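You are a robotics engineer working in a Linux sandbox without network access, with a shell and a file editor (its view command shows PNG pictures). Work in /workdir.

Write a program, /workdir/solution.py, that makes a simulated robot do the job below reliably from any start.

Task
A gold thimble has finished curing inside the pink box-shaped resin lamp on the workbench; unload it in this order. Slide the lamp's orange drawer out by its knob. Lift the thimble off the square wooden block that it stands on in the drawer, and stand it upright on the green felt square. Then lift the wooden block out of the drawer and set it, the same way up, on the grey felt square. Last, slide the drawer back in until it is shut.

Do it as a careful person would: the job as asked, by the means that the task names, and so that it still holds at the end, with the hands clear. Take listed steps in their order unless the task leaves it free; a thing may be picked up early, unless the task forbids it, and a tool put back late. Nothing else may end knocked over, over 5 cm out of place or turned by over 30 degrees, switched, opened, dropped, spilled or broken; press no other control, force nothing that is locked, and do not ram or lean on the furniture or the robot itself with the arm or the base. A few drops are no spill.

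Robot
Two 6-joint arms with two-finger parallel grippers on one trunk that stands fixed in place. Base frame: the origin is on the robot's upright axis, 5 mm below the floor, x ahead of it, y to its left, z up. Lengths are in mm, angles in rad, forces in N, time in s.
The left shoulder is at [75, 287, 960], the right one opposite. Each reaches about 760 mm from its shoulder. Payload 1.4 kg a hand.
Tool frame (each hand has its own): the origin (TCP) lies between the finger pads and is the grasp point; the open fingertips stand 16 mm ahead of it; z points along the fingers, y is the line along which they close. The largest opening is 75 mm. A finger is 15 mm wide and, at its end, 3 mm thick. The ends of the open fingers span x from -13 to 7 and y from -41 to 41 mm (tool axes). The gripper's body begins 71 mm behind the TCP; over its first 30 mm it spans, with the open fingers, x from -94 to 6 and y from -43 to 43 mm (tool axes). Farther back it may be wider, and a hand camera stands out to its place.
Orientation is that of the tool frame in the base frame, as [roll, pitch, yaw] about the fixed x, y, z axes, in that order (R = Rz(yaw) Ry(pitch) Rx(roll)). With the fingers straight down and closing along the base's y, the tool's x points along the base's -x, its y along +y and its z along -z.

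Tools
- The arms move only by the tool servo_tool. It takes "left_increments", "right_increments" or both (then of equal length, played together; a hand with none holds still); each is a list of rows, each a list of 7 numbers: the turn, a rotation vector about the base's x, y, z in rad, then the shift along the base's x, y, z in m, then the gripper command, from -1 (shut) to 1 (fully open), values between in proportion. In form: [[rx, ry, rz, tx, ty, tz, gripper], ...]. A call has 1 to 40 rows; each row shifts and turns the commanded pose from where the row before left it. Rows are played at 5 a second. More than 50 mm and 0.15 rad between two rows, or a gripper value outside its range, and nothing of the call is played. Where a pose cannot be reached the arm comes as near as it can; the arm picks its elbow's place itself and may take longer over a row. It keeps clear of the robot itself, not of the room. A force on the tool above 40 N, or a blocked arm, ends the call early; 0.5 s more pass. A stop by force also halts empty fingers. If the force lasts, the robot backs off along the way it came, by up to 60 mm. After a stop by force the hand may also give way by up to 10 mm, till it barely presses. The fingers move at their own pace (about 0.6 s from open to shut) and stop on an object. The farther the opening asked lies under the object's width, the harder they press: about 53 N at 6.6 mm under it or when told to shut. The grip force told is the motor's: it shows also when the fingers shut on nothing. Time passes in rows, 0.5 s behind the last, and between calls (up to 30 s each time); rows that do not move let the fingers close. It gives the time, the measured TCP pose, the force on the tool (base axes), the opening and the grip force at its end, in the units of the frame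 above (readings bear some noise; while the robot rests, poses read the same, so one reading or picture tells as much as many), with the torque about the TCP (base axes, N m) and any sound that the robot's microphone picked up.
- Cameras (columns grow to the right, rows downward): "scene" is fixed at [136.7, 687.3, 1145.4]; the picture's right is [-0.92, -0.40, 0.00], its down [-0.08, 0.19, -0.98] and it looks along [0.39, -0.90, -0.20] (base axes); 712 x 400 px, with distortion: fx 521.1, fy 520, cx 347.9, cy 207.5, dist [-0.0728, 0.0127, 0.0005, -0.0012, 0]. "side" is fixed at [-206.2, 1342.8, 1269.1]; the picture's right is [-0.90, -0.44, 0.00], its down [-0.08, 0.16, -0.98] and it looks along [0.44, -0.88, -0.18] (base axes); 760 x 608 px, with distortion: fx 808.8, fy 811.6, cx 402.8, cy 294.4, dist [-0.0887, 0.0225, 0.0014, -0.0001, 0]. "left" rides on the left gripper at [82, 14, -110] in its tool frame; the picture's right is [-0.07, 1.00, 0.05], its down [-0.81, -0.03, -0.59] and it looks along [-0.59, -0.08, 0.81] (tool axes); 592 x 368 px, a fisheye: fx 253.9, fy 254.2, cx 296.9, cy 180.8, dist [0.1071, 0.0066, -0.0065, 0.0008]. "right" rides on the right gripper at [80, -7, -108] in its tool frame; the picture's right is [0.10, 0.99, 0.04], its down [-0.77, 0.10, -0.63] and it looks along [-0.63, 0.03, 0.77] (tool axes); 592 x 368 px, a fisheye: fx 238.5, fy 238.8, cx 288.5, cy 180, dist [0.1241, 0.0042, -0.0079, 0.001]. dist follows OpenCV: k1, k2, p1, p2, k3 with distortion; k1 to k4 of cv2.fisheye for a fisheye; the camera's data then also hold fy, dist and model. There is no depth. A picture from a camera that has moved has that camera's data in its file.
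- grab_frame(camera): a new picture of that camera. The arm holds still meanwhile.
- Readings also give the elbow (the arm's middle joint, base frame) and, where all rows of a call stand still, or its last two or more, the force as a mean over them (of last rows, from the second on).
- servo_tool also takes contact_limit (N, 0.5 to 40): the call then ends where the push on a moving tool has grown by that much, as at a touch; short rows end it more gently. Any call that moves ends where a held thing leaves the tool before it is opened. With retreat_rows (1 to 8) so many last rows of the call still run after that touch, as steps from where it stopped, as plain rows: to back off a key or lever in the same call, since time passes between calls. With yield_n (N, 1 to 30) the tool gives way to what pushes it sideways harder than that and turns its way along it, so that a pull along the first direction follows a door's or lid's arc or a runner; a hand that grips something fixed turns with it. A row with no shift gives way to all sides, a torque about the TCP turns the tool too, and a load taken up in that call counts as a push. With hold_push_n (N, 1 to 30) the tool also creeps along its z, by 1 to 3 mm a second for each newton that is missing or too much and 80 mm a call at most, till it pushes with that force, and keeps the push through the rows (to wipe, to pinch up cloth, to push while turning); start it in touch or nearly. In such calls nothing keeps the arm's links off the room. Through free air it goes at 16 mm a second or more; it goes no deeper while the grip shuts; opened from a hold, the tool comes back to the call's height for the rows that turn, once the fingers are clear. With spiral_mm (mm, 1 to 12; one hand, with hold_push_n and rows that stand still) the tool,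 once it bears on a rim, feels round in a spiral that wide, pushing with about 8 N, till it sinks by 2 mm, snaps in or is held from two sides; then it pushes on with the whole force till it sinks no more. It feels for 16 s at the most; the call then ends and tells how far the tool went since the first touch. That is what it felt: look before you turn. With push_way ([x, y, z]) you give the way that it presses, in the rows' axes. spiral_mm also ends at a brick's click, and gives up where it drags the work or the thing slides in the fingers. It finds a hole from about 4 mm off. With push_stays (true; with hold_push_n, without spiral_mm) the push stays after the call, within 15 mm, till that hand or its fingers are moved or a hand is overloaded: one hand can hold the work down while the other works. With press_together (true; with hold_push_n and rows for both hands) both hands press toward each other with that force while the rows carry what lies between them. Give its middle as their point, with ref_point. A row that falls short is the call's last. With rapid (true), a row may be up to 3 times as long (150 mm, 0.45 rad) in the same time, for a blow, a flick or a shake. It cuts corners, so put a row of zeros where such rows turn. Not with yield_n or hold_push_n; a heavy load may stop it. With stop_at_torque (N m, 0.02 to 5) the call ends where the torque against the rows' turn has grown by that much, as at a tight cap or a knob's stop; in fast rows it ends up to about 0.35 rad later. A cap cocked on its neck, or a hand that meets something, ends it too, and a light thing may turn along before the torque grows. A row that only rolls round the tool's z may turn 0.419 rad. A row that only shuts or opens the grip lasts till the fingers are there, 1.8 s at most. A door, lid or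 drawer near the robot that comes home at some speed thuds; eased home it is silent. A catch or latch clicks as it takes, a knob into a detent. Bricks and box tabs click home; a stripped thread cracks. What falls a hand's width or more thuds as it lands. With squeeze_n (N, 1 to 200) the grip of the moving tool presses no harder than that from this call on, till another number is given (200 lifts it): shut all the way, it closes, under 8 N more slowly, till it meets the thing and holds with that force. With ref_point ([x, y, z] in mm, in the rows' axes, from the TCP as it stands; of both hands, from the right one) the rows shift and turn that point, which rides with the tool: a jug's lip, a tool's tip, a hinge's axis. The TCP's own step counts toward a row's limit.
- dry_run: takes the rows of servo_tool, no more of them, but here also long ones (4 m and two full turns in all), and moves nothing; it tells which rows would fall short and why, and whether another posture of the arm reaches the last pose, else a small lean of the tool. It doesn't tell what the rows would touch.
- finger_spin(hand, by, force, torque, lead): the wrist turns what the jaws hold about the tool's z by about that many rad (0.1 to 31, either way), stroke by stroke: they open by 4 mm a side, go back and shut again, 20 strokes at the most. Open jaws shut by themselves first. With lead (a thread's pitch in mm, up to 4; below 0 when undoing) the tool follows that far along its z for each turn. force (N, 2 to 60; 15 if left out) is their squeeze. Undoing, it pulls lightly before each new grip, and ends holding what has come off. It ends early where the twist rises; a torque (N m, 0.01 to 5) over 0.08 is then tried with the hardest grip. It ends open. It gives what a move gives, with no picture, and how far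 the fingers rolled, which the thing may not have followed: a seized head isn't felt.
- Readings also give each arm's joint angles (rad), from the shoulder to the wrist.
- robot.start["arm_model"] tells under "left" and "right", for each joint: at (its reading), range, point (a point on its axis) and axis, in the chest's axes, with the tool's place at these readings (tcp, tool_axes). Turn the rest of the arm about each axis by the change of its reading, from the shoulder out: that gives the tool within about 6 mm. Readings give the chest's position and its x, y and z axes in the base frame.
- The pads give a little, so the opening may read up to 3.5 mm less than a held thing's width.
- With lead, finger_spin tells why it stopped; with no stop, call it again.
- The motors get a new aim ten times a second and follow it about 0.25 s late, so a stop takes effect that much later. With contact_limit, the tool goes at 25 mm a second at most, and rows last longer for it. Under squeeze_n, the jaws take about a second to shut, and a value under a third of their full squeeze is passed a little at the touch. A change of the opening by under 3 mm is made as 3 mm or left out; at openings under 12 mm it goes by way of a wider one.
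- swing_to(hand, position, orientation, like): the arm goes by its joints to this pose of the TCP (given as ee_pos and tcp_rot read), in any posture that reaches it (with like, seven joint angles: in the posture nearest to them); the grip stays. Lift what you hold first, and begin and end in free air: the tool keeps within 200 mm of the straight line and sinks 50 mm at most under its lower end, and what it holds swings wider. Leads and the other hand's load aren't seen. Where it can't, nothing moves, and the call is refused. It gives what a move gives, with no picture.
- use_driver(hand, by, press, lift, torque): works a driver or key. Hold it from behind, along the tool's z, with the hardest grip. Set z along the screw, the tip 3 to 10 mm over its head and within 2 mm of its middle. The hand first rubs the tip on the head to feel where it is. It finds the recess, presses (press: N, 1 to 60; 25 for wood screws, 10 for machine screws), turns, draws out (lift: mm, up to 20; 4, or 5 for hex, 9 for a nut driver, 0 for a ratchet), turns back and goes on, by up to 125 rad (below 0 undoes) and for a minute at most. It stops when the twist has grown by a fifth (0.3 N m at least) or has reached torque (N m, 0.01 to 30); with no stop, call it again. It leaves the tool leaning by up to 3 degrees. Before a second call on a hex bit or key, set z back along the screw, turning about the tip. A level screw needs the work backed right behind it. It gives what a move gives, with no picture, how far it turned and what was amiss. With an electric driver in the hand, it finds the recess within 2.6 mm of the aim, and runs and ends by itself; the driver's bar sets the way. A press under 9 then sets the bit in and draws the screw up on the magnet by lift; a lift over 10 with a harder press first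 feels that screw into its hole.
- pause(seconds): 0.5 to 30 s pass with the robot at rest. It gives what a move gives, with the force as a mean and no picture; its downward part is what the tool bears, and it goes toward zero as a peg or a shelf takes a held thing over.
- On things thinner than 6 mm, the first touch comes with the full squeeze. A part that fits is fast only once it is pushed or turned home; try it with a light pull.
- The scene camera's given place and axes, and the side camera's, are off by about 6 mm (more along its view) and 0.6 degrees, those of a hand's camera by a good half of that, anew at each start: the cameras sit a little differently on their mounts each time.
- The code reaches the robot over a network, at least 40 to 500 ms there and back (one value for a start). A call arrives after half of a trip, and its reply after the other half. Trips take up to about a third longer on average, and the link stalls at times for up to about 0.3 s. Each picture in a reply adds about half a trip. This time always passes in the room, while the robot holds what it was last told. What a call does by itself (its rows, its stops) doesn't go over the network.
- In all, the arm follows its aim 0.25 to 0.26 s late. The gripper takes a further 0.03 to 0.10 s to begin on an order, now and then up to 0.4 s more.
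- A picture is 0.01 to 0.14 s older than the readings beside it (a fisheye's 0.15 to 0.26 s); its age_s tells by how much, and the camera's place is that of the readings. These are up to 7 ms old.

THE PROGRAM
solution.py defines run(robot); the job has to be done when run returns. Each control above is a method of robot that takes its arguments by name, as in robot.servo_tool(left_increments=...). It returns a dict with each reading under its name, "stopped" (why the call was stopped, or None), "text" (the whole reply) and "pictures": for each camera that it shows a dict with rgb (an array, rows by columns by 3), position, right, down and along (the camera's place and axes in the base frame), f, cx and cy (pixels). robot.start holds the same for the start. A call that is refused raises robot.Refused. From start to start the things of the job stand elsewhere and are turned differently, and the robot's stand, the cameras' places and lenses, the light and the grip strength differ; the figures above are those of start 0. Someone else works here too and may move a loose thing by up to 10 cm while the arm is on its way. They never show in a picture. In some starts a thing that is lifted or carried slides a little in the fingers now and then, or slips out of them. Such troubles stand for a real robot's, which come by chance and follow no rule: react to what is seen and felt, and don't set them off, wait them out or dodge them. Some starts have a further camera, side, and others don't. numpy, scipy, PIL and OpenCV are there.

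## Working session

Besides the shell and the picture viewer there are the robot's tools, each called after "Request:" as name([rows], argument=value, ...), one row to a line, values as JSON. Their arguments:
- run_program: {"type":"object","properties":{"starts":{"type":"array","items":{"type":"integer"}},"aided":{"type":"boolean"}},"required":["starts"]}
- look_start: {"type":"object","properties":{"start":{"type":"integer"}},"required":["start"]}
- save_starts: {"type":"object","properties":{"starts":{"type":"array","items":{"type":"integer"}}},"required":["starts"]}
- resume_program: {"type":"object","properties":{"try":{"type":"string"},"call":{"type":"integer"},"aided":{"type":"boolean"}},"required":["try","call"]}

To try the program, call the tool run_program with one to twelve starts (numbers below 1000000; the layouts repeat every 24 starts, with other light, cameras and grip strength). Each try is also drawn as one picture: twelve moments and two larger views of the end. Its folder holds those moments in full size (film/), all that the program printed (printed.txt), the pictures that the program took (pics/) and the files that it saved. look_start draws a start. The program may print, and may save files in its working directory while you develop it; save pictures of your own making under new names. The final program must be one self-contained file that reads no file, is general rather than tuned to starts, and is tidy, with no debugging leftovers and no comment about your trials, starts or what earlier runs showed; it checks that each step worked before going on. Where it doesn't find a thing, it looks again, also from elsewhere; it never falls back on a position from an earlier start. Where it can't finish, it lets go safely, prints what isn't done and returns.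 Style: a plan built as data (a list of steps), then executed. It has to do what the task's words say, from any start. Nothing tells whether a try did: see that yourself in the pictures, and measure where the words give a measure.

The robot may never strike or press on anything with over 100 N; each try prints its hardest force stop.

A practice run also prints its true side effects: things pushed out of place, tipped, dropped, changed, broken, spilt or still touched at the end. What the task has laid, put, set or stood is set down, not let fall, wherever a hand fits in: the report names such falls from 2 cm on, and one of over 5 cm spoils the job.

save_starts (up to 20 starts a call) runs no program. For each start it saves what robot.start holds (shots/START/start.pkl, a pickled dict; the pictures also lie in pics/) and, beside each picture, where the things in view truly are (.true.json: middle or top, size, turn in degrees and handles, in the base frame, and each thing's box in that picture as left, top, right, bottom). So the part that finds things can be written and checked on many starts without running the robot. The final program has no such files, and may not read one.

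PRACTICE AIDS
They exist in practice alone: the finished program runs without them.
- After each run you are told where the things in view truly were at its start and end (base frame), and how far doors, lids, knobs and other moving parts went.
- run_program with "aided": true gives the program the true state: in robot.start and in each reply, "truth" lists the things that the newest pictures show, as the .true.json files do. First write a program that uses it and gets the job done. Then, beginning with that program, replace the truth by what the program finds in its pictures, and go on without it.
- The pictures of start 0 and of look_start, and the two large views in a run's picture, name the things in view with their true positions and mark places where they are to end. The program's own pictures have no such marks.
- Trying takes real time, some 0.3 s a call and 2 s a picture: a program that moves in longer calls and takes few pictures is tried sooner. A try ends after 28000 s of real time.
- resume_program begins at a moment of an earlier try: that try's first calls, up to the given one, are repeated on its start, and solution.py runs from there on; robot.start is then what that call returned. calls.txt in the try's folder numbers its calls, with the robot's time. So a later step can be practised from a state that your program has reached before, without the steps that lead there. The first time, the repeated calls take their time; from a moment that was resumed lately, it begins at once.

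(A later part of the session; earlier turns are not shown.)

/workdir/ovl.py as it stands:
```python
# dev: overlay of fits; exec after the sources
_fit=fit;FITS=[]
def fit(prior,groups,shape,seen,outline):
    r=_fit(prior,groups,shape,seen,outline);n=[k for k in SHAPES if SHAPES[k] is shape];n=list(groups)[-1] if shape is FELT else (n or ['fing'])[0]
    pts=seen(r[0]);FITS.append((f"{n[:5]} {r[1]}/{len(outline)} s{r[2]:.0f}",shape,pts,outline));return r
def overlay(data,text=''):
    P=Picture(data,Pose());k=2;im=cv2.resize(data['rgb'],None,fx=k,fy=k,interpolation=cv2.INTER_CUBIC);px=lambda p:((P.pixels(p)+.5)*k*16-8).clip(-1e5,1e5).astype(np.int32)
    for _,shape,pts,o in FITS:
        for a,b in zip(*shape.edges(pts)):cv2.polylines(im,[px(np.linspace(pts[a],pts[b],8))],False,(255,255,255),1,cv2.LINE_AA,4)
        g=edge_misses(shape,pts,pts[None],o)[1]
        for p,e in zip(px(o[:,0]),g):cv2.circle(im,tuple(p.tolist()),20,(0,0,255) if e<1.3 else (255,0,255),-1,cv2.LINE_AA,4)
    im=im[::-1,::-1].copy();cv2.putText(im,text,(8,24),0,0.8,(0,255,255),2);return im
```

Request:
run_program(starts=[14400,14402,14403,14405,14407,14409,14411,14412,14415,14416,14419,14421])

```text
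start 14400: the program ran to its end; ended at 238 s after 147 calls; force stops 0; side effects: none; picture: runs/062_start14400/film.png
truly, at the start (base frame, mm): resin lamp tray middle [729.0, 17.0, 884.0], slid to 0.0 (shut 0.0, open 105.0); felt patch middle [470.0, -148.0, 868.0], turned 136.0 degrees; felt patch middle [552.0, 174.0, 868.0], turned -103.0 degrees; resin pendant middle [443.0, 44.0, 869.0], turned -127.0 degrees; resin pendant middle [445.0, -23.0, 869.0], turned -45.0 degrees; felt flower middle [465.0, 241.0, 868.0], turned -93.0 degrees; tape cassette middle [523.0, -343.0, 873.0], turned -36.0 degrees; chipboard tag middle [443.0, -412.0, 867.0], turned -92.0 degrees; wooden tag middle [472.0, 395.0, 868.0], turned -134.0 degrees
truly, at the end (base frame, mm): resin lamp tray middle [729.0, 19.0, 884.0], slid to 0.0 (shut 0.0, open 105.0); thimble middle [468.0, -149.0, 882.0], turned -101.0 degrees; felt patch middle [470.0, -148.0, 868.0], turned 136.0 degrees; printing block middle [554.0, 173.0, 883.0], turned -105.0 degrees; felt patch middle [552.0, 174.0, 868.0], turned -103.0 degrees; felt flower middle [465.0, 241.0, 868.0], turned -93.0 degrees; tape cassette middle [523.0, -343.0, 873.0], turned -36.0 degrees; wooden tag middle [472.0, 395.0, 868.0], turned -134.0 degrees; chipboard tag middle [443.0, -412.0, 867.0], turned -92.0 degrees; resin pendant middle [443.0, 44.0, 869.0], turned -127.0 degrees; resin pendant middle [445.0, -23.0, 869.0], turned -45.0 degrees; rubber stamp middle [591.0, -376.0, 900.0], turned -115.0 degrees; glue gun dock power switch middle [670.0, 209.0, 890.0], turned to -10.0 degrees (shut -10.0, open 10.0); label printer print key middle [687.0, -237.0, 917.0], slid to -0.0 (shut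 0.0, open 3.0); glue gun trigger middle [722.0, 237.0, 965.0], slid to -0.0 (shut 0.0, open 9.0); label printer text key middle [689.0, -167.0, 917.0], slid to -0.0 (shut 0.0, open 3.0)
truly, parts that move: resin lamp tray slides from 0 (shut) to 105 (open) mm: 0 at the start, 0 to 102.8 on the way, 0 at the end; glue gun dock power switch turns from -10 (shut) to 10 (open) degrees: -10 at the start, -10 to -10 on the way, -10 at the end; glue gun trigger slides from 0 (shut) to 9 (open) mm: -0 at the start, -0 to -0 on the way, -0 at the end; embosser crank turns from 0 (shut) to 1080 (open) degrees: 0 at the start, 0 to 0 on the way, 0 at the end; label printer print key slides from 0 (shut) to 3 (open) mm: -0 at the start, -0 to -0 on the way, -0 at the end; label printer text key slides from 0 (shut) to 3 (open) mm: -0 at the start, -0 to -0 on the way, -0 at the end; resin lamp start key slides from 0 (shut) to 3 (open) mm: -0 at the start, -0 to -0 on the way, -0 at the end
Done: find the lamp and the felts
Done: slide the drawer out
Done: stand the thimble on the green felt
Done: move the thimble inward if it is at its felt's edge
Done: set the block on the grey felt
Done: move the block inward if it is at its felt's edge
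Done: slide the drawer shut
Done: see that the thimble still stands on its felt
Done: see that the block is still on its felt

start 14402: the program ran to its end; ended at 302 s after 170 calls; force stops 0; side effects: none; picture: runs/062_start14402/film.png
truly, at the start (base frame, mm): resin lamp tray middle [669.0, -110.0, 876.0], slid to 0.0 (shut 0.0, open 105.0); felt patch middle [383.0, -257.0, 859.0], turned 39.0 degrees; printing block middle [674.0, -111.0, 882.0], turned -95.0 degrees; felt patch middle [520.0, 7.0, 859.0], turned 144.0 degrees; resin pendant middle [395.0, -140.0, 860.0], turned -41.0 degrees; resin pendant middle [392.0, -57.0, 860.0], turned -66.0 degrees; felt flower middle [421.0, 135.0, 859.0], turned -96.0 degrees; tape cassette middle [460.0, -375.0, 865.0], turned -143.0 degrees; chipboard tag middle [353.0, -472.0, 858.0], turned -93.0 degrees; wooden tag middle [462.0, 216.0, 859.0], turned -62.0 degrees; label printer text key middle [619.0, -292.0, 908.0], slid to -0.0 (shut 0.0, open 3.0); label printer print key middle [613.0, -361.0, 908.0], slid to -0.0 (shut 0.0, open 3.0); rubber stamp middle [487.0, -525.0, 892.0], turned -148.0 degrees; resin lamp start key middle [660.0, -160.0, 948.0], slid to -0.0 (shut 0.0, open 3.0); glue gun dock power switch middle [621.0, 85.0, 881.0], turned to -10.0 degrees (shut -10.0, open 10.0); label printer middle [653.0, -330.0, 883.0], turned -95.0 degrees
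truly, at the end (base frame, mm): resin lamp tray middle [669.0, -110.0, 876.0], slid to 0.0 (shut 0.0, open 105.0); thimble middle [384.0, -256.0, 873.0], turned -103.0 degrees; felt patch middle [383.0, -257.0, 859.0], turned 39.0 degrees; printing block middle [519.0, 8.0, 874.0], turned -13.0 degrees; felt patch middle [520.0, 7.0, 859.0], turned 144.0 degrees; wooden tag middle [462.0, 216.0, 859.0], turned -62.0 degrees; felt flower middle [421.0, 135.0, 859.0], turned -96.0 degrees; resin pendant middle [395.0, -140.0, 860.0], turned -41.0 degrees; tape cassette middle [460.0, -375.0, 865.0], turned -143.0 degrees; resin pendant middle [392.0, -57.0, 860.0], turned -66.0 degrees; label printer text key middle [619.0, -292.0, 908.0], slid to -0.0 (shut 0.0, open 3.0); chipboard tag middle [353.0, -472.0, 858.0], turned -93.0 degrees; label printer print key middle [613.0, -361.0, 908.0], slid to -0.0 (shut 0.0, open 3.0); glue gun dock power switch middle [621.0, 85.0, 881.0], turned to -10.0 degrees (shut -10.0, open 10.0); leather patch middle [445.0, 491.0, 859.0], turned -95.0 degrees; glue gun trigger middle [673.0, 110.0, 956.0], slid to -0.0 (shut 0.0, open 9.0)
truly, parts that move: resin lamp tray slides from 0 (shut) to 105 (open) mm: 0 at the start, 0 to 105 on the way, 0 at the end; label printer text key slides from 0 (shut) to 3 (open) mm: -0 at the start, -0 to -0 on the way, -0 at the end; label printer print key slides from 0 (shut) to 3 (open) mm: -0 at the start, -0 to -0 on the way, -0 at the end; resin lamp start key slides from 0 (shut) to 3 (open) mm: -0 at the start, -0 to -0 on the way, -0 at the end; glue gun dock power switch turns from -10 (shut) to 10 (open) degrees: -10 at the start, -10 to -10 on the way, -10 at the end; embosser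 crank turns from 0 (shut) to 1080 (open) degrees: 0 at the start, 0 to 0 on the way, 0 at the end; glue gun trigger slides from 0 (shut) to 9 (open) mm: -0 at the start, -0 to -0 on the way, -0 at the end; embosser roller turns from 0 (shut) to 360 (open) degrees: 0 at the start, 0 to 0 on the way, 0 at the end
Done: find the lamp and the felts
Done: slide the drawer out
Done: stand the thimble on the green felt
Done: move the thimble inward if it is at its felt's edge
Done: set the block on the grey felt
Done: move the block inward if it is at its felt's edge
Done: slide the drawer shut
Done: see that the thimble still stands on its felt
Done: see that the block is still on its felt

start 14403: the program ran to its end; ended at 243 s after 150 calls; force stops 0; side effects: none; picture: runs/062_start14403/film.png
truly, at the start (base frame, mm): resin lamp tray middle [701.0, -37.0, 881.0], slid to 0.0 (shut 0.0, open 105.0); felt patch middle [412.0, -173.0, 865.0], turned 43.0 degrees; printing block middle [706.0, -37.0, 887.0], turned -89.0 degrees; felt patch middle [502.0, 70.0, 865.0], turned 30.0 degrees; felt flower middle [421.0, 168.0, 865.0], turned -90.0 degrees; resin pendant middle [436.0, -85.0, 866.0], turned -89.0 degrees; resin pendant middle [416.0, -18.0, 866.0], turned -76.0 degrees; wooden tag middle [438.0, 241.0, 865.0], turned -92.0 degrees; tape cassette middle [513.0, -321.0, 870.0], turned -72.0 degrees; glue gun dock power switch middle [632.0, 152.0, 887.0], turned to -10.0 degrees (shut -10.0, open 10.0); label printer text key middle [669.0, -223.0, 914.0], slid to -0.0 (shut 0.0, open 3.0); chipboard tag middle [489.0, -495.0, 864.0], turned -87.0 degrees; label printer print key middle [671.0, -293.0, 914.0], slid to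 -0.0 (shut 0.0, open 3.0); resin lamp start key middle [697.0, -87.0, 954.0], slid to -0.0 (shut 0.0, open 3.0); glue gun trigger middle [682.0, 183.0, 962.0], slid to -0.0 (shut 0.0, open 9.0)
truly, at the end (base frame, mm): resin lamp tray middle [701.0, -37.0, 881.0], slid to 0.0 (shut 0.0, open 105.0); thimble middle [416.0, -171.0, 878.0], turned -97.0 degrees; felt patch middle [412.0, -173.0, 865.0], turned 43.0 degrees; printing block middle [502.0, 71.0, 880.0], turned -51.0 degrees; felt patch middle [502.0, 70.0, 865.0], turned 30.0 degrees; wooden tag middle [438.0, 241.0, 865.0], turned -92.0 degrees; felt flower middle [421.0, 168.0, 865.0], turned -90.0 degrees; tape cassette middle [513.0, -321.0, 870.0], turned -72.0 degrees; resin pendant middle [436.0, -85.0, 866.0], turned -89.0 degrees; resin pendant middle [416.0, -18.0, 866.0], turned -76.0 degrees; glue gun dock power switch middle [632.0, 152.0, 887.0], turned to -10.0 degrees (shut -10.0, open 10.0); glue gun trigger middle [682.0, 183.0, 962.0], slid to -0.0 (shut 0.0, open 9.0); label printer text key middle [669.0, -223.0, 914.0], slid to -0.0 (shut 0.0, open 3.0); chipboard tag middle [489.0, -495.0, 864.0], turned -87.0 degrees; label printer print key middle [671.0, -293.0, 914.0], slid to -0.0 (shut 0.0, open 3.0); glue gun middle [707.0, 183.0, 951.0], turned -89.0 degrees
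truly, parts that move: resin lamp tray slides from 0 (shut) to 105 (open) mm: 0 at the start, 0 to 101.1 on the way, 0 at the end; glue gun dock power switch turns from -10 (shut) to 10 (open) degrees: -10 at the start, -10 to -10 on the way, -10 at the end; label printer text key slides from 0 (shut) to 3 (open) mm: -0 at the start, -0 to -0 on the way, -0 at the end; label printer print key slides from 0 (shut) to 3 (open) mm: -0 at the start, -0 to -0 on the way, -0 at the end; resin lamp start key slides from 0 (shut) to 3 (open) mm: -0 at the start, -0 to -0 on the way, -0 at the end; glue gun trigger slides from 0 (shut) to 9 (open) mm: -0 at the start, -0 to -0 on the way, -0 at the end; embosser crank turns from 0 (shut) to 1080 (open) degrees: 0 at the start, 0 to 0 on the way, 0 at the end; embosser roller turns from 0 (shut) to 360 (open) degrees: 0 at the start, 0 to 0 on the way, 0 at the end
Done: find the lamp and the felts
Done: slide the drawer out
Done: stand the thimble on the green felt
Done: move the thimble inward if it is at its felt's edge
Done: set the block on the grey felt
Done: move the block inward if it is at its felt's edge
Done: slide the drawer shut
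Done: see that the thimble still stands on its felt
Done: see that the block is still on its felt

start 14405: the program ran to its end; ended at 253 s after 148 calls; force stops 0; side effects: none; picture: runs/062_start14405/film.png
truly, at the start (base frame, mm): resin lamp tray middle [728.0, 92.0, 873.0], slid to 0.0 (shut 0.0, open 105.0); thimble middle [733.0, 92.0, 903.0], turned -83.0 degrees; felt patch middle [485.0, -178.0, 857.0], turned 113.0 degrees; printing block middle [733.0, 92.0, 879.0], turned -83.0 degrees; felt patch middle [466.0, 181.0, 857.0], turned -18.0 degrees; resin pendant middle [440.0, 86.0, 858.0], turned -65.0 degrees; resin pendant middle [464.0, 25.0, 858.0], turned -98.0 degrees; felt flower middle [444.0, 280.0, 857.0], turned -80.0 degrees; wooden tag middle [401.0, 387.0, 857.0], turned -29.0 degrees; tape cassette middle [563.0, -255.0, 862.0], turned -30.0 degrees; chipboard tag middle [487.0, -355.0, 856.0], turned -84.0 degrees; glue gun dock power switch middle [642.0, 273.0, 879.0], turned to -10.0 degrees (shut -10.0, open 10.0)
truly, at the end (base frame, mm): resin lamp tray middle [730.0, 93.0, 873.0], slid to 0.0 (shut 0.0, open 105.0); thimble middle [480.0, -181.0, 871.0], turned -101.0 degrees; felt patch middle [486.0, -178.0, 857.0], turned 113.0 degrees; printing block middle [465.0, 178.0, 872.0], turned -107.0 degrees; felt patch middle [466.0, 181.0, 857.0], turned -18.0 degrees; felt flower middle [444.0, 280.0, 857.0], turned -80.0 degrees; wooden tag middle [401.0, 387.0, 857.0], turned -29.0 degrees; resin pendant middle [440.0, 86.0, 858.0], turned -65.0 degrees; chipboard tag middle [487.0, -355.0, 856.0], turned -84.0 degrees; tape cassette middle [563.0, -255.0, 862.0], turned -30.0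 degrees; resin pendant middle [464.0, 25.0, 858.0], turned -98.0 degrees; glue gun dock power switch middle [642.0, 273.0, 879.0], turned to -10.0 degrees (shut -10.0, open 10.0); rubber stamp middle [629.0, -330.0, 889.0], turned -90.0 degrees; glue gun trigger middle [688.0, 309.0, 954.0], slid to -0.0 (shut 0.0, open 9.0); glue gun middle [713.0, 312.0, 943.0], turned -83.0 degrees; glue gun dock middle [684.0, 308.0, 874.0], turned -83.0 degrees
truly, parts that move: resin lamp tray slides from 0 (shut) to 105 (open) mm: 0 at the start, 0 to 104.3 on the way, 0 at the end; glue gun dock power switch turns from -10 (shut) to 10 (open) degrees: -10 at the start, -10 to -10 on the way, -10 at the end; glue gun trigger slides from 0 (shut) to 9 (open) mm: -0 at the start, -0 to -0 on the way, -0 at the end; resin lamp start key slides from 0 (shut) to 3 (open) mm: -0 at the start, -0 to -0 on the way, -0 at the end; label printer text key slides from 0 (shut) to 3 (open) mm: -0 at the start, -0 to -0 on the way, -0 at the end; label printer print key slides from 0 (shut) to 3 (open) mm: -0 at the start, -0 to -0 on the way, -0 at the end; embosser crank turns from 0 (shut) to 1080 (open) degrees: 0 at the start, 0 to 0 on the way, 0 at the end
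Done: find the lamp and the felts
Done: slide the drawer out
Done: stand the thimble on the green felt
Done: move the thimble inward if it is at its felt's edge
Done: set the block on the grey felt
Done: move the block inward if it is at its felt's edge
Done: slide the drawer shut
Done: see that the thimble still stands on its felt
Done: see that the block is still on its felt

start 14407: the program ran to its end; ended at 211 s after 151 calls; force stops 0; side effects: none; picture: runs/062_start14407/film.png
truly, at the start (base frame, mm): resin lamp tray middle [724.0, 45.0, 873.0], slid to 0.0 (shut 0.0, open 105.0); felt patch middle [451.0, -162.0, 857.0], turned -108.0 degrees; printing block middle [730.0, 45.0, 879.0], turned -89.0 degrees; felt patch middle [508.0, 184.0, 857.0], turned 177.0 degrees; resin pendant middle [447.0, 65.0, 857.0], turned -125.0 degrees; felt flower middle [443.0, 260.0, 856.0], turned -88.0 degrees; resin pendant middle [460.0, -3.0, 857.0], turned -137.0 degrees; wooden tag middle [429.0, 304.0, 856.0], turned -83.0 degrees; glue gun dock power switch middle [657.0, 234.0, 878.0], turned to -10.0 degrees (shut -10.0, open 10.0); chipboard tag middle [463.0, -413.0, 855.0], turned -100.0 degrees; tape cassette middle [587.0, -283.0, 862.0], turned -115.0 degrees; glue gun trigger middle [707.0, 264.0, 953.0], slid to -0.0 (shut 0.0, open 9.0); resin lamp start key middle [721.0, -6.0, 945.0], slid to -0.0 (shut 0.0, open 3.0)
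truly, at the end (base frame, mm): resin lamp tray middle [726.0, 45.0, 873.0], slid to 0.2 (shut 0.0, open 105.0); thimble middle [452.0, -162.0, 871.0], turned -100.0 degrees; felt patch middle [451.0, -162.0, 857.0], turned -108.0 degrees; printing block middle [511.0, 185.0, 871.0], turned -104.0 degrees; felt patch middle [508.0, 184.0, 857.0], turned 177.0 degrees; felt flower middle [443.0, 260.0, 856.0], turned -88.0 degrees; wooden tag middle [429.0, 304.0, 856.0], turned -83.0 degrees; resin pendant middle [447.0, 65.0, 857.0], turned -125.0 degrees; chipboard tag middle [463.0, -413.0, 855.0], turned -100.0 degrees; tape cassette middle [587.0, -283.0, 862.0], turned -115.0 degrees; resin pendant middle [460.0, -3.0, 857.0], turned -137.0 degrees; rubber stamp middle [573.0, -428.0, 889.0], turned -141.0 degrees; glue gun dock power switch middle [657.0, 234.0, 878.0], turned to -10.0 degrees (shut -10.0, open 10.0); glue gun trigger middle [707.0, 264.0, 953.0], slid to -0.0 (shut 0.0, open 9.0); label printer print key middle [693.0, -211.0, 905.0], slid to -0.0 (shut 0.0, open 3.0); label printer text key middle [692.0, -141.0, 905.0], slid to -0.0 (shut 0.0, open 3.0)
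truly, parts that move: resin lamp tray slides from 0 (shut) to 105 (open) mm: 0 at the start, 0 to 103.9 on the way, 0.2 at the end; glue gun dock power switch turns from -10 (shut) to 10 (open) degrees: -10 at the start, -10 to -10 on the way, -10 at the end; glue gun trigger slides from 0 (shut) to 9 (open) mm: -0 at the start, -0 to -0 on the way, -0 at the end; resin lamp start key slides from 0 (shut) to 3 (open) mm: -0 at the start, -0 to -0 on the way, -0 at the end; label printer print key slides from 0 (shut) to 3 (open) mm: -0 at the start, -0 to -0 on the way, -0 at the end; label printer text key slides from 0 (shut) to 3 (open) mm: -0 at the start, -0 to -0 on the way, -0 at the end; embosser crank turns from 0 (shut) to 1080 (open) degrees: 0 at the start, 0 to 0 on the way, 0 at the end
Done: find the lamp and the felts
Done: slide the drawer out
Done: stand the thimble on the green felt
Done: move the thimble inward if it is at its felt's edge
Done: set the block on the grey felt
Done: move the block inward if it is at its felt's edge
Done: slide the drawer shut
Done: see that the thimble still stands on its felt
Done: see that the block is still on its felt

start 14409: the program ran to its end; ended at 231 s after 151 calls; force stops 0; side effects: none; picture: runs/062_start14409/film.png
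truly, at the start (base frame, mm): resin lamp tray middle [715.0, -46.0, 887.0], slid to 0.0 (shut 0.0, open 105.0); felt patch middle [538.0, -86.0, 870.0], turned 142.0 degrees; printing block middle [721.0, -46.0, 893.0], turned -91.0 degrees; felt patch middle [438.0, 94.0, 870.0], turned 89.0 degrees; wooden tag middle [460.0, 293.0, 870.0], turned -100.0 degrees; resin pendant middle [427.0, -86.0, 871.0], turned -37.0 degrees; felt flower middle [441.0, 192.0, 870.0], turned -87.0 degrees; resin pendant middle [432.0, -13.0, 871.0], turned -128.0 degrees; leather patch middle [455.0, 540.0, 870.0], turned -91.0 degrees; tape cassette middle [515.0, -327.0, 876.0], turned -109.0 degrees; embosser crank middle [590.0, 527.0, 926.0], turned to 0.0 degrees (shut 0.0, open 1080.0); leather patch middle [457.0, 630.0, 870.0], turned -91.0 degrees; glue gun dock power switch middle [655.0, 146.0, 892.0], turned to -10.0 degrees (shut -10.0, open 10.0); glue gun trigger middle [706.0, 174.0, 967.0], slid to -0.0 (shut 0.0, open 9.0); glue gun dock middle [701.0, 174.0, 888.0], turned -91.0 degrees; label printer text key middle [677.0, -230.0, 919.0], slid to -0.0 (shut 0.0, open 3.0)
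truly, at the end (base frame, mm): resin lamp tray middle [716.0, -46.0, 887.0], slid to 0.0 (shut 0.0, open 105.0); thimble middle [537.0, -90.0, 885.0], turned -76.0 degrees; felt patch middle [538.0, -86.0, 870.0], turned 142.0 degrees; printing block middle [441.0, 95.0, 885.0], turned -43.0 degrees; felt patch middle [438.0, 94.0, 870.0], turned 89.0 degrees; felt flower middle [441.0, 192.0, 870.0], turned -87.0 degrees; wooden tag middle [460.0, 293.0, 870.0], turned -100.0 degrees; tape cassette middle [515.0, -327.0, 876.0], turned -109.0 degrees; resin pendant middle [427.0, -86.0, 871.0], turned -37.0 degrees; resin pendant middle [432.0, -13.0, 871.0], turned -128.0 degrees; label printer text key middle [677.0, -230.0, 919.0], slid to -0.0 (shut 0.0, open 3.0); label printer print key middle [675.0, -300.0, 919.0], slid to -0.0 (shut 0.0, open 3.0); chipboard tag middle [461.0, -486.0, 869.0], turned -75.0 degrees; glue gun dock power switch middle [655.0, 146.0, 892.0], turned to -10.0 degrees (shut -10.0, open 10.0); glue gun trigger middle [706.0, 174.0, 967.0], slid to -0.0 (shut 0.0, open 9.0); rubber stamp middle [640.0, -437.0, 903.0], turned -110.0 degrees
truly, parts that move: resin lamp tray slides from 0 (shut) to 105 (open) mm: 0 at the start, 0 to 103.2 on the way, 0 at the end; embosser crank turns from 0 (shut) to 1080 (open) degrees: 0 at the start, 0 to 0 on the way, 0 at the end; glue gun dock power switch turns from -10 (shut) to 10 (open) degrees: -10 at the start, -10 to -10 on the way, -10 at the end; glue gun trigger slides from 0 (shut) to 9 (open) mm: -0 at the start, -0 to -0 on the way, -0 at the end; label printer text key slides from 0 (shut) to 3 (open) mm: -0 at the start, -0 to -0 on the way, -0 at the end; embosser roller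 turns from 0 (shut) to 360 (open) degrees: 0 at the start, 0 to 0 on the way, 0 at the end; label printer print key slides from 0 (shut) to 3 (open) mm: -0 at the start, -0 to -0 on the way, -0 at the end; resin lamp start key slides from 0 (shut) to 3 (open) mm: -0 at the start, -0 to -0 on the way, -0 at the end
Done: find the lamp and the felts
Done: slide the drawer out
Done: stand the thimble on the green felt
Done: move the thimble inward if it is at its felt's edge
Done: set the block on the grey felt
Done: move the block inward if it is at its felt's edge
Done: slide the drawer shut
Done: see that the thimble still stands on its felt
Done: see that the block is still on its felt

start 14411: the program ran to its end; ended at 219 s after 153 calls; force stops 0; side effects: none; picture: runs/062_start14411/film.png
truly, at the start (base frame, mm): resin lamp tray middle [753.0, 48.0, 888.0], slid to 0.0 (shut 0.0, open 105.0); thimble middle [758.0, 48.0, 917.0], turned -83.0 degrees; felt patch middle [583.0, -201.0, 872.0], turned 24.0 degrees; printing block middle [758.0, 48.0, 894.0], turned -83.0 degrees; felt patch middle [534.0, 200.0, 872.0], turned 73.0 degrees; felt flower middle [447.0, 221.0, 872.0], turned -85.0 degrees; resin pendant middle [482.0, 41.0, 873.0], turned -125.0 degrees; wooden tag middle [428.0, 348.0, 872.0], turned -107.0 degrees; resin pendant middle [481.0, -36.0, 873.0], turned -34.0 degrees; glue gun dock power switch middle [665.0, 229.0, 894.0], turned to -10.0 degrees (shut -10.0, open 10.0); glue gun trigger middle [712.0, 264.0, 969.0], slid to -0.0 (shut 0.0, open 9.0)
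truly, at the end (base frame, mm): resin lamp tray middle [754.0, 47.0, 888.0], slid to 0.1 (shut 0.0, open 105.0); thimble middle [577.0, -205.0, 886.0], turned -101.0 degrees; felt patch middle [583.0, -201.0, 872.0], turned 24.0 degrees; printing block middle [538.0, 202.0, 887.0], turned -101.0 degrees; felt patch middle [534.0, 200.0, 872.0], turned 73.0 degrees; felt flower middle [447.0, 221.0, 872.0], turned -85.0 degrees; wooden tag middle [428.0, 348.0, 872.0], turned -107.0 degrees; resin pendant middle [481.0, -36.0, 873.0], turned -34.0 degrees; resin pendant middle [482.0, 41.0, 873.0], turned -125.0 degrees; chipboard tag middle [568.0, -426.0, 871.0], turned -58.0 degrees; tape cassette middle [643.0, -332.0, 877.0], turned -129.0 degrees; glue gun dock power switch middle [665.0, 229.0, 894.0], turned to -10.0 degrees (shut -10.0, open 10.0); glue gun trigger middle [712.0, 264.0, 969.0], slid to -0.0 (shut 0.0, open 9.0); glue gun dock middle [707.0, 264.0, 889.0], turned -83.0 degrees; glue gun middle [737.0, 267.0, 958.0], turned -83.0 degrees; label printer print key middle [749.0, -209.0, 921.0], slid to -0.0 (shut 0.0, open 3.0)
truly, parts that move: resin lamp tray slides from 0 (shut) to 105 (open) mm: 0 at the start, 0 to 99.2 on the way, 0.1 at the end; glue gun dock power switch turns from -10 (shut) to 10 (open) degrees: -10 at the start, -10 to -10 on the way, -10 at the end; glue gun trigger slides from 0 (shut) to 9 (open) mm: -0 at the start, -0 to -0 on the way, -0 at the end; embosser crank turns from 0 (shut) to 1080 (open) degrees: 0 at the start, 0 to 0 on the way, 0 at the end; label printer print key slides from 0 (shut) to 3 (open) mm: -0 at the start, -0 to -0 on the way, -0 at the end; resin lamp start key slides from 0 (shut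) to 3 (open) mm: -0 at the start, -0 to -0 on the way, -0 at the end; label printer text key slides from 0 (shut) to 3 (open) mm: -0 at the start, -0 to -0 on the way, -0 at the end; embosser roller turns from 0 (shut) to 360 (open) degrees: 0 at the start, 0 to 0 on the way, 0 at the end
Done: find the lamp and the felts
Done: slide the drawer out
Done: stand the thimble on the green felt
Done: move the thimble inward if it is at its felt's edge
Done: set the block on the grey felt
Done: move the block inward if it is at its felt's edge
Done: slide the drawer shut
Done: see that the thimble still stands on its felt
Done: see that the block is still on its felt

start 14412: the program ran to its end; ended at 229 s after 145 calls; force stops 0; side effects: none; picture: runs/062_start14412/film.png
truly, at the start (base frame, mm): resin lamp tray middle [752.0, -35.0, 879.0], slid to 0.0 (shut 0.0, open 105.0); thimble middle [757.0, -35.0, 907.0], turned -88.0 degrees; felt patch middle [559.0, -244.0, 862.0], turned -104.0 degrees; printing block middle [757.0, -35.0, 885.0], turned -88.0 degrees; felt patch middle [589.0, 60.0, 862.0], turned 138.0 degrees; resin pendant middle [475.0, -96.0, 863.0], turned -66.0 degrees; resin pendant middle [471.0, -15.0, 863.0], turned -66.0 degrees; felt flower middle [476.0, 177.0, 862.0], turned -93.0 degrees; wooden tag middle [494.0, 312.0, 862.0], turned -71.0 degrees; tape cassette middle [559.0, -384.0, 868.0], turned -52.0 degrees; chipboard tag middle [489.0, -459.0, 861.0], turned -96.0 degrees
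truly, at the end (base frame, mm): resin lamp tray middle [752.0, -35.0, 879.0], slid to 0.0 (shut 0.0, open 105.0); thimble middle [560.0, -248.0, 875.0], turned -105.0 degrees; felt patch middle [559.0, -244.0, 862.0], turned -104.0 degrees; printing block middle [581.0, 68.0, 877.0], turned -86.0 degrees; felt patch middle [589.0, 60.0, 862.0], turned 138.0 degrees; felt flower middle [476.0, 177.0, 862.0], turned -93.0 degrees; wooden tag middle [494.0, 312.0, 862.0], turned -71.0 degrees; resin pendant middle [475.0, -96.0, 863.0], turned -66.0 degrees; tape cassette middle [559.0, -384.0, 868.0], turned -52.0 degrees; resin pendant middle [471.0, -15.0, 863.0], turned -66.0 degrees; chipboard tag middle [489.0, -459.0, 861.0], turned -96.0 degrees; leather patch middle [459.0, 536.0, 862.0], turned -88.0 degrees; glue gun dock power switch middle [681.0, 152.0, 884.0], turned to -10.0 degrees (shut -10.0, open 10.0); rubber stamp middle [602.0, -470.0, 895.0], turned -144.0 degrees; glue gun trigger middle [730.0, 184.0, 959.0], slid to -0.0 (shut 0.0, open 9.0); label printer text key middle [723.0, -221.0, 911.0], slid to -0.0 (shut 0.0, open 3.0)
truly, parts that move: resin lamp tray slides from 0 (shut) to 105 (open) mm: 0 at the start, 0 to 102.9 on the way, 0 at the end; glue gun dock power switch turns from -10 (shut) to 10 (open) degrees: -10 at the start, -10 to -10 on the way, -10 at the end; glue gun trigger slides from 0 (shut) to 9 (open) mm: -0 at the start, -0 to -0 on the way, -0 at the end; embosser crank turns from 0 (shut) to 1080 (open) degrees: 0 at the start, 0 to 0 on the way, 0 at the end; label printer text key slides from 0 (shut) to 3 (open) mm: -0 at the start, -0 to -0 on the way, -0 at the end; resin lamp start key slides from 0 (shut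) to 3 (open) mm: -0 at the start, -0 to -0 on the way, -0 at the end; label printer print key slides from 0 (shut) to 3 (open) mm: -0 at the start, -0 to -0 on the way, -0 at the end
Done: find the lamp and the felts
Done: slide the drawer out
Done: stand the thimble on the green felt
Done: move the thimble inward if it is at its felt's edge
Done: set the block on the grey felt
Done: move the block inward if it is at its felt's edge
Done: slide the drawer shut
Done: see that the thimble still stands on its felt
Done: see that the block is still on its felt

start 14415: the program ran to its end; ended at 214 s after 150 calls; force stops 0; side effects: none; picture: runs/062_start14415/film.png
truly, at the start (base frame, mm): resin lamp tray middle [724.0, -68.0, 881.0], slid to 0.0 (shut 0.0, open 105.0); felt patch middle [452.0, -193.0, 865.0], turned -10.0 degrees; printing block middle [729.0, -68.0, 887.0], turned -94.0 degrees; felt patch middle [463.0, 72.0, 865.0], turned 73.0 degrees; resin pendant middle [441.0, -93.0, 866.0], turned -107.0 degrees; resin pendant middle [448.0, -21.0, 866.0], turned -66.0 degrees; felt flower middle [472.0, 179.0, 865.0], turned -96.0 degrees; tape cassette middle [480.0, -360.0, 870.0], turned -135.0 degrees; chipboard tag middle [427.0, -442.0, 864.0], turned -88.0 degrees; wooden tag middle [524.0, 259.0, 865.0], turned -108.0 degrees; label printer text key middle [676.0, -250.0, 914.0], slid to -0.0 (shut 0.0, open 3.0); label printer print key middle [671.0, -320.0, 914.0], slid to -0.0 (shut 0.0, open 3.0); glue gun dock power switch middle [673.0, 126.0, 887.0], turned to -10.0 degrees (shut -10.0, open 10.0); resin lamp start key middle [716.0, -117.0, 954.0], slid to -0.0 (shut 0.0, open 3.0)
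truly, at the end (base frame, mm): resin lamp tray middle [722.0, -68.0, 881.0], slid to 0.0 (shut 0.0, open 105.0); thimble middle [454.0, -194.0, 879.0], turned -99.0 degrees; felt patch middle [452.0, -193.0, 865.0], turned -10.0 degrees; printing block middle [465.0, 72.0, 880.0], turned -49.0 degrees; felt patch middle [463.0, 72.0, 865.0], turned 73.0 degrees; felt flower middle [472.0, 179.0, 865.0], turned -96.0 degrees; wooden tag middle [524.0, 259.0, 865.0], turned -108.0 degrees; tape cassette middle [480.0, -360.0, 870.0], turned -135.0 degrees; resin pendant middle [441.0, -93.0, 866.0], turned -107.0 degrees; chipboard tag middle [427.0, -442.0, 864.0], turned -88.0 degrees; resin pendant middle [448.0, -21.0, 866.0], turned -66.0 degrees; label printer text key middle [676.0, -250.0, 914.0], slid to -0.0 (shut 0.0, open 3.0); label printer print key middle [671.0, -320.0, 914.0], slid to -0.0 (shut 0.0, open 3.0); glue gun dock power switch middle [673.0, 126.0, 887.0], turned to -10.0 degrees (shut -10.0, open 10.0); rubber stamp middle [605.0, -453.0, 897.0], turned -112.0 degrees; glue gun trigger middle [726.0, 153.0, 962.0], slid to -0.0 (shut 0.0, open 9.0)
truly, parts that move: resin lamp tray slides from 0 (shut) to 105 (open) mm: 0 at the start, 0 to 101 on the way, 0 at the end; label printer text key slides from 0 (shut) to 3 (open) mm: -0 at the start, -0 to -0 on the way, -0 at the end; label printer print key slides from 0 (shut) to 3 (open) mm: -0 at the start, -0 to -0 on the way, -0 at the end; glue gun dock power switch turns from -10 (shut) to 10 (open) degrees: -10 at the start, -10 to -10 on the way, -10 at the end; resin lamp start key slides from 0 (shut) to 3 (open) mm: -0 at the start, -0 to -0 on the way, -0 at the end; glue gun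 trigger slides from 0 (shut) to 9 (open) mm: -0 at the start, -0 to -0 on the way, -0 at the end; embosser crank turns from 0 (shut) to 1080 (open) degrees: 0 at the start, 0 to 0 on the way, 0 at the end; label printer lid turns from 0 (shut) to 100 (open) degrees: -0 at the start, -0 to -0 on the way, -0 at the end
Done: find the lamp and the felts
Done: slide the drawer out
Done: stand the thimble on the green felt
Done: move the thimble inward if it is at its felt's edge
Done: set the block on the grey felt
Done: move the block inward if it is at its felt's edge
Done: slide the drawer shut
Done: see that the thimble still stands on its felt
Done: see that the block is still on its felt

start 14416: the program ran to its end; ended at 197 s after 147 calls; force stops 0; side effects: none; picture: runs/062_start14416/film.png
truly, at the start (base frame, mm): resin lamp tray middle [706.0, 6.0, 885.0], slid to 0.0 (shut 0.0, open 105.0); felt patch middle [546.0, -41.0, 869.0], turned 81.0 degrees; printing block middle [711.0, 6.0, 891.0], turned -86.0 degrees; felt patch middle [497.0, 235.0, 869.0], turned -18.0 degrees; felt flower middle [404.0, 201.0, 868.0], turned -80.0 degrees; resin pendant middle [439.0, -56.0, 869.0], turned -101.0 degrees; wooden tag middle [399.0, 309.0, 868.0], turned -60.0 degrees; resin pendant middle [429.0, 15.0, 869.0], turned -69.0 degrees; glue gun dock power switch middle [627.0, 190.0, 890.0], turned to -10.0 degrees (shut -10.0, open 10.0); glue gun trigger middle [675.0, 224.0, 965.0], slid to -0.0 (shut 0.0, open 9.0); glue gun dock middle [670.0, 224.0, 886.0], turned -86.0 degrees; glue gun middle [700.0, 226.0, 955.0], turned -86.0 degrees; chipboard tag middle [455.0, -423.0, 867.0], turned -80.0 degrees; tape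 cassette middle [524.0, -382.0, 874.0], turned -141.0 degrees; leather patch middle [389.0, 563.0, 868.0], turned -86.0 degrees
truly, at the end (base frame, mm): resin lamp tray middle [705.0, 6.0, 885.0], slid to 0.0 (shut 0.0, open 105.0); thimble middle [545.0, -50.0, 883.0], turned -71.0 degrees; felt patch middle [546.0, -41.0, 869.0], turned 81.0 degrees; printing block middle [499.0, 235.0, 884.0], turned -97.0 degrees; felt patch middle [497.0, 235.0, 869.0], turned -18.0 degrees; felt flower middle [404.0, 201.0, 868.0], turned -80.0 degrees; wooden tag middle [399.0, 309.0, 868.0], turned -60.0 degrees; resin pendant middle [439.0, -56.0, 869.0], turned -101.0 degrees; chipboard tag middle [455.0, -423.0, 867.0], turned -80.0 degrees; tape cassette middle [524.0, -382.0, 874.0], turned -141.0 degrees; resin pendant middle [429.0, 15.0, 869.0], turned -69.0 degrees; glue gun dock power switch middle [627.0, 190.0, 890.0], turned to -10.0 degrees (shut -10.0, open 10.0); glue gun trigger middle [675.0, 224.0, 965.0], slid to -0.0 (shut 0.0, open 9.0); glue gun middle [700.0, 226.0, 955.0], turned -86.0 degrees; glue gun dock middle [670.0, 224.0, 886.0], turned -86.0 degrees; label printer print key middle [690.0, -251.0, 918.0], slid to -0.0 (shut 0.0, open 3.0)
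truly, parts that move: resin lamp tray slides from 0 (shut) to 105 (open) mm: 0 at the start, 0 to 100.4 on the way, 0 at the end; glue gun dock power switch turns from -10 (shut) to 10 (open) degrees: -10 at the start, -10 to -10 on the way, -10 at the end; glue gun trigger slides from 0 (shut) to 9 (open) mm: -0 at the start, -0 to -0 on the way, -0 at the end; embosser crank turns from 0 (shut) to 1080 (open) degrees: 0 at the start, 0 to 0 on the way, 0 at the end; embosser roller turns from 0 (shut) to 360 (open) degrees: 0 at the start, 0 to 0 on the way, 0 at the end; label printer print key slides from 0 (shut) to 3 (open) mm: -0 at the start, -0 to -0 on the way, -0 at the end; label printer text key slides from 0 (shut) to 3 (open) mm: -0 at the start, -0 to -0 on the way, -0 at the end; resin lamp start key slides from 0 (shut) to 3 (open) mm: -0 at the start, -0 to -0 on the way, -0 at the end
Done: find the lamp and the felts
Done: slide the drawer out
Done: stand the thimble on the green felt
Done: move the thimble inward if it is at its felt's edge
Done: set the block on the grey felt
Done: move the block inward if it is at its felt's edge
Done: slide the drawer shut
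Done: see that the thimble still stands on its felt
Done: see that the block is still on its felt

start 14419: the program ran to its end; ended at 207 s after 152 calls; force stops 0; side effects: none; picture: runs/062_start14419/film.png
truly, at the start (base frame, mm): resin lamp tray middle [731.0, 35.0, 886.0], slid to 0.0 (shut 0.0, open 105.0); thimble middle [737.0, 36.0, 914.0], turned -83.0 degrees; felt patch middle [574.0, 8.0, 870.0], turned -10.0 degrees; printing block middle [737.0, 36.0, 892.0], turned -83.0 degrees; felt patch middle [521.0, 218.0, 870.0], turned -96.0 degrees; felt flower middle [428.0, 210.0, 869.0], turned -82.0 degrees; resin pendant middle [467.0, 29.0, 870.0], turned -132.0 degrees; resin pendant middle [477.0, -32.0, 870.0], turned -84.0 degrees; wooden tag middle [411.0, 374.0, 869.0], turned -107.0 degrees; glue gun dock power switch middle [645.0, 216.0, 891.0], turned to -10.0 degrees (shut -10.0, open 10.0); glue gun trigger middle [692.0, 252.0, 966.0], slid to -0.0 (shut 0.0, open 9.0); tape cassette middle [567.0, -362.0, 875.0], turned -48.0 degrees; glue gun dock middle [687.0, 251.0, 887.0], turned -83.0 degrees; glue gun middle [717.0, 255.0, 956.0], turned -83.0 degrees
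truly, at the end (base frame, mm): resin lamp tray middle [731.0, 35.0, 886.0], slid to 0.0 (shut 0.0, open 105.0); thimble middle [555.0, 18.0, 883.0], turned -58.0 degrees; felt patch middle [574.0, 8.0, 870.0], turned -10.0 degrees; printing block middle [523.0, 219.0, 884.0], turned -99.0 degrees; felt patch middle [521.0, 218.0, 870.0], turned -96.0 degrees; felt flower middle [428.0, 210.0, 869.0], turned -82.0 degrees; wooden tag middle [411.0, 374.0, 869.0], turned -107.0 degrees; resin pendant middle [477.0, -32.0, 870.0], turned -84.0 degrees; tape cassette middle [567.0, -362.0, 875.0], turned -48.0 degrees; resin pendant middle [467.0, 29.0, 870.0], turned -132.0 degrees; chipboard tag middle [531.0, -441.0, 868.0], turned -75.0 degrees; glue gun dock power switch middle [645.0, 216.0, 891.0], turned to -10.0 degrees (shut -10.0, open 10.0); glue gun trigger middle [692.0, 252.0, 966.0], slid to -0.0 (shut 0.0, open 9.0); rubber stamp middle [621.0, -442.0, 902.0], turned -89.0 degrees; glue gun middle [717.0, 255.0, 956.0], turned -83.0 degrees; glue gun dock middle [687.0, 251.0, 887.0], turned -83.0 degrees
truly, parts that move: resin lamp tray slides from 0 (shut) to 105 (open) mm: 0 at the start, 0 to 103.3 on the way, 0 at the end; glue gun dock power switch turns from -10 (shut) to 10 (open) degrees: -10 at the start, -10 to -10 on the way, -10 at the end; glue gun trigger slides from 0 (shut) to 9 (open) mm: -0 at the start, -0 to -0 on the way, -0 at the end; embosser crank turns from 0 (shut) to 1080 (open) degrees: 0 at the start, 0 to 0 on the way, 0 at the end; resin lamp start key slides from 0 (shut) to 3 (open) mm: -0 at the start, -0 to -0 on the way, -0 at the end; label printer text key slides from 0 (shut) to 3 (open) mm: -0 at the start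, -0 to -0 on the way, -0 at the end; label printer print key slides from 0 (shut) to 3 (open) mm: -0 at the start, -0 to -0 on the way, -0 at the end
Done: find the lamp and the felts
Done: slide the drawer out
Done: stand the thimble on the green felt
Done: move the thimble inward if it is at its felt's edge
Done: set the block on the grey felt
Done: move the block inward if it is at its felt's edge
Done: slide the drawer shut
Done: see that the thimble still stands on its felt
Done: see that the block is still on its felt

start 14421: the program ran to its end; ended at 352 s after 209 calls; force stops 0; side effects: none; picture: runs/062_start14421/film.png
truly, at the start (base frame, mm): resin lamp tray middle [721.0, -42.0, 887.0], slid to 0.0 (shut 0.0, open 105.0); felt patch middle [424.0, -167.0, 871.0], turned -103.0 degrees; printing block middle [726.0, -43.0, 893.0], turned -95.0 degrees; felt patch middle [549.0, 0.0, 871.0], turned -142.0 degrees; resin pendant middle [453.0, -68.0, 871.0], turned -96.0 degrees; resin pendant middle [445.0, 1.0, 871.0], turned -75.0 degrees; felt flower middle [478.0, 205.0, 870.0], turned -93.0 degrees; chipboard tag middle [411.0, -416.0, 869.0], turned -98.0 degrees; wooden tag middle [504.0, 259.0, 870.0], turned -61.0 degrees; tape cassette middle [503.0, -367.0, 876.0], turned -39.0 degrees; label printer text key middle [672.0, -224.0, 919.0], slid to -0.0 (shut 0.0, open 3.0); label printer print key middle [666.0, -294.0, 919.0], slid to -0.0 (shut 0.0, open 3.0); rubber stamp middle [607.0, -417.0, 903.0], turned -105.0 degrees; glue gun dock power switch middle [671.0, 152.0, 892.0], turned to -10.0 degrees (shut -10.0, open 10.0); resin lamp start key middle [712.0, -92.0, 959.0], slid to -0.0 (shut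 0.0, open 3.0)
truly, at the end (base frame, mm): resin lamp tray middle [724.0, -40.0, 887.0], slid to 0.0 (shut 0.0, open 105.0); thimble middle [419.0, -170.0, 885.0], turned -93.0 degrees; felt patch middle [424.0, -167.0, 871.0], turned -103.0 degrees; printing block middle [543.0, 1.0, 885.0], turned -32.0 degrees; felt patch middle [549.0, 0.0, 871.0], turned -142.0 degrees; felt flower middle [478.0, 205.0, 870.0], turned -93.0 degrees; wooden tag middle [504.0, 259.0, 870.0], turned -61.0 degrees; chipboard tag middle [411.0, -416.0, 869.0], turned -98.0 degrees; tape cassette middle [503.0, -367.0, 876.0], turned -39.0 degrees; resin pendant middle [453.0, -68.0, 871.0], turned -96.0 degrees; resin pendant middle [445.0, 1.0, 871.0], turned -75.0 degrees; glue gun dock power switch middle [671.0, 152.0, 892.0], turned to -10.0 degrees (shut -10.0, open 10.0); label printer print key middle [666.0, -294.0, 919.0], slid to -0.0 (shut 0.0, open 3.0); label printer text key middle [672.0, -224.0, 919.0], slid to -0.0 (shut 0.0, open 3.0); rubber stamp middle [607.0, -417.0, 903.0], turned -105.0 degrees; glue gun trigger middle [724.0, 178.0, 967.0], slid to -0.0 (shut 0.0, open 9.0)
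truly, parts that move: resin lamp tray slides from 0 (shut) to 105 (open) mm: 0 at the start, 0 to 101.8 on the way, 0 at the end; label printer text key slides from 0 (shut) to 3 (open) mm: -0 at the start, -0 to -0 on the way, -0 at the end; label printer print key slides from 0 (shut) to 3 (open) mm: -0 at the start, -0 to -0 on the way, -0 at the end; glue gun dock power switch turns from -10 (shut) to 10 (open) degrees: -10 at the start, -10 to -10 on the way, -10 at the end; resin lamp start key slides from 0 (shut) to 3 (open) mm: -0 at the start, -0 to -0 on the way, -0 at the end; glue gun trigger slides from 0 (shut) to 9 (open) mm: -0 at the start, -0 to -0 on the way, -0 at the end; embosser crank turns from 0 (shut) to 1080 (open) degrees: 0 at the start, 0 to 0 on the way, 0 at the end
Done: find the lamp and the felts
Done: slide the drawer out
Done: stand the thimble on the green felt
Done: move the thimble inward if it is at its felt's edge
Done: set the block on the grey felt
Done: move the block inward if it is at its felt's edge
Done: slide the drawer shut
Done: see that the thimble still stands on its felt
Done: see that the block is still on its felt
```

```bash
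cd /workdir && wc -l solution.py && cp solution.py /tmp/sol_before.py && cat build.sh && diff -rq src src_062; ls runs | grep '^062' ; python -m py_compile solution.py && echo compiled; grep -nE "open\(|np\.load|pickle|imwrite|imread|truth|\.save\(" solution.py; cat ends.py; ls runs/062_start14419 runs/062_start14419/film
```

```text
1526 solution.py
#!/bin/sh
cd /workdir
if [ "$1" = dev ]; then cat src/*.py ovl.py dev.py $2 > solution.py; else cat src/*.py > solution.py; fi
python -m py_compile solution.py && wc -l solution.py
062_start14400
062_start14402
062_start14403
062_start14405
062_start14407
062_start14409
062_start14411
062_start14412
062_start14415
062_start14416
062_start14419
062_start14421
compiled
# montage of the last close views of each try of a run: thimble (3rd-last look-down) and block
import sys,glob,json,numpy as np,cv2
from PIL import Image,ImageDraw
tiles=[]
for d in sorted(glob.glob(f'runs/{sys.argv[1]}_*')):
    ps=sorted(glob.glob(d+'/pics/*.png'))
    row=[]
    for p,kind in ((ps[-3],'g'),(ps[-1],'p')):
        im=np.array(Image.open(p).convert('RGB')).astype(float);r,g,b=np.moveaxis(np.log(im+6),2,0)
        m=((g-r>0.15)&(g-b>0.25)) if kind=='g' else None
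        if kind=='g':
            n,l,s,c=cv2.connectedComponentsWithStats(m.astype(np.uint8));k=[i for i in range(1,n) if s[i,4]>800];
            k=min(k,key=lambda i:np.hypot(*(c[i]-(296,180)))) if k else None
            cx,cy=c[k] if k else (296,180)
        else: cx,cy=296,115
        h=60 if kind=="g" else 75
        row.append(Image.open(p).convert('RGB').crop((int(cx-h),int(cy-h),int(cx+h),int(cy+h))).resize((200,200),Image.LANCZOS))
    f=Image.open(sorted(glob.glob(d+'/film/*.png'))[-1]).convert('RGB');W,H=f.size
    row.append(f.crop((int(W*.15),int(H*.40),int(W*.65),int(H*.90))).resize((356,200),Image.LANCZOS))
    t=Image.new('RGB',(756,200));x=0
    for r in row:t.paste(r,(x,0));x+=r.size[0]
    ImageDraw.Draw(t).text((3,3),d[-4:],fill='white');tiles.append(t)
M=Image.new('RGB',(756*2,200*((len(tiles)+1)//2)))
for i,t in enumerate(tiles):M.paste(t,(756*(i%2),200*(i//2)))
M.save('m.png')
runs/062_start14419:
calls.txt
film
film.png
pics
printed.txt
solution.py

runs/062_start14419/film:
00_0s.png
01_17s.png
02_28s.png
03_46s.png
04_63s.png
05_75s.png
06_98s.png
07_112s.png
08_136s.png
09_160s.png
10_181s.png
11_207s.png
```

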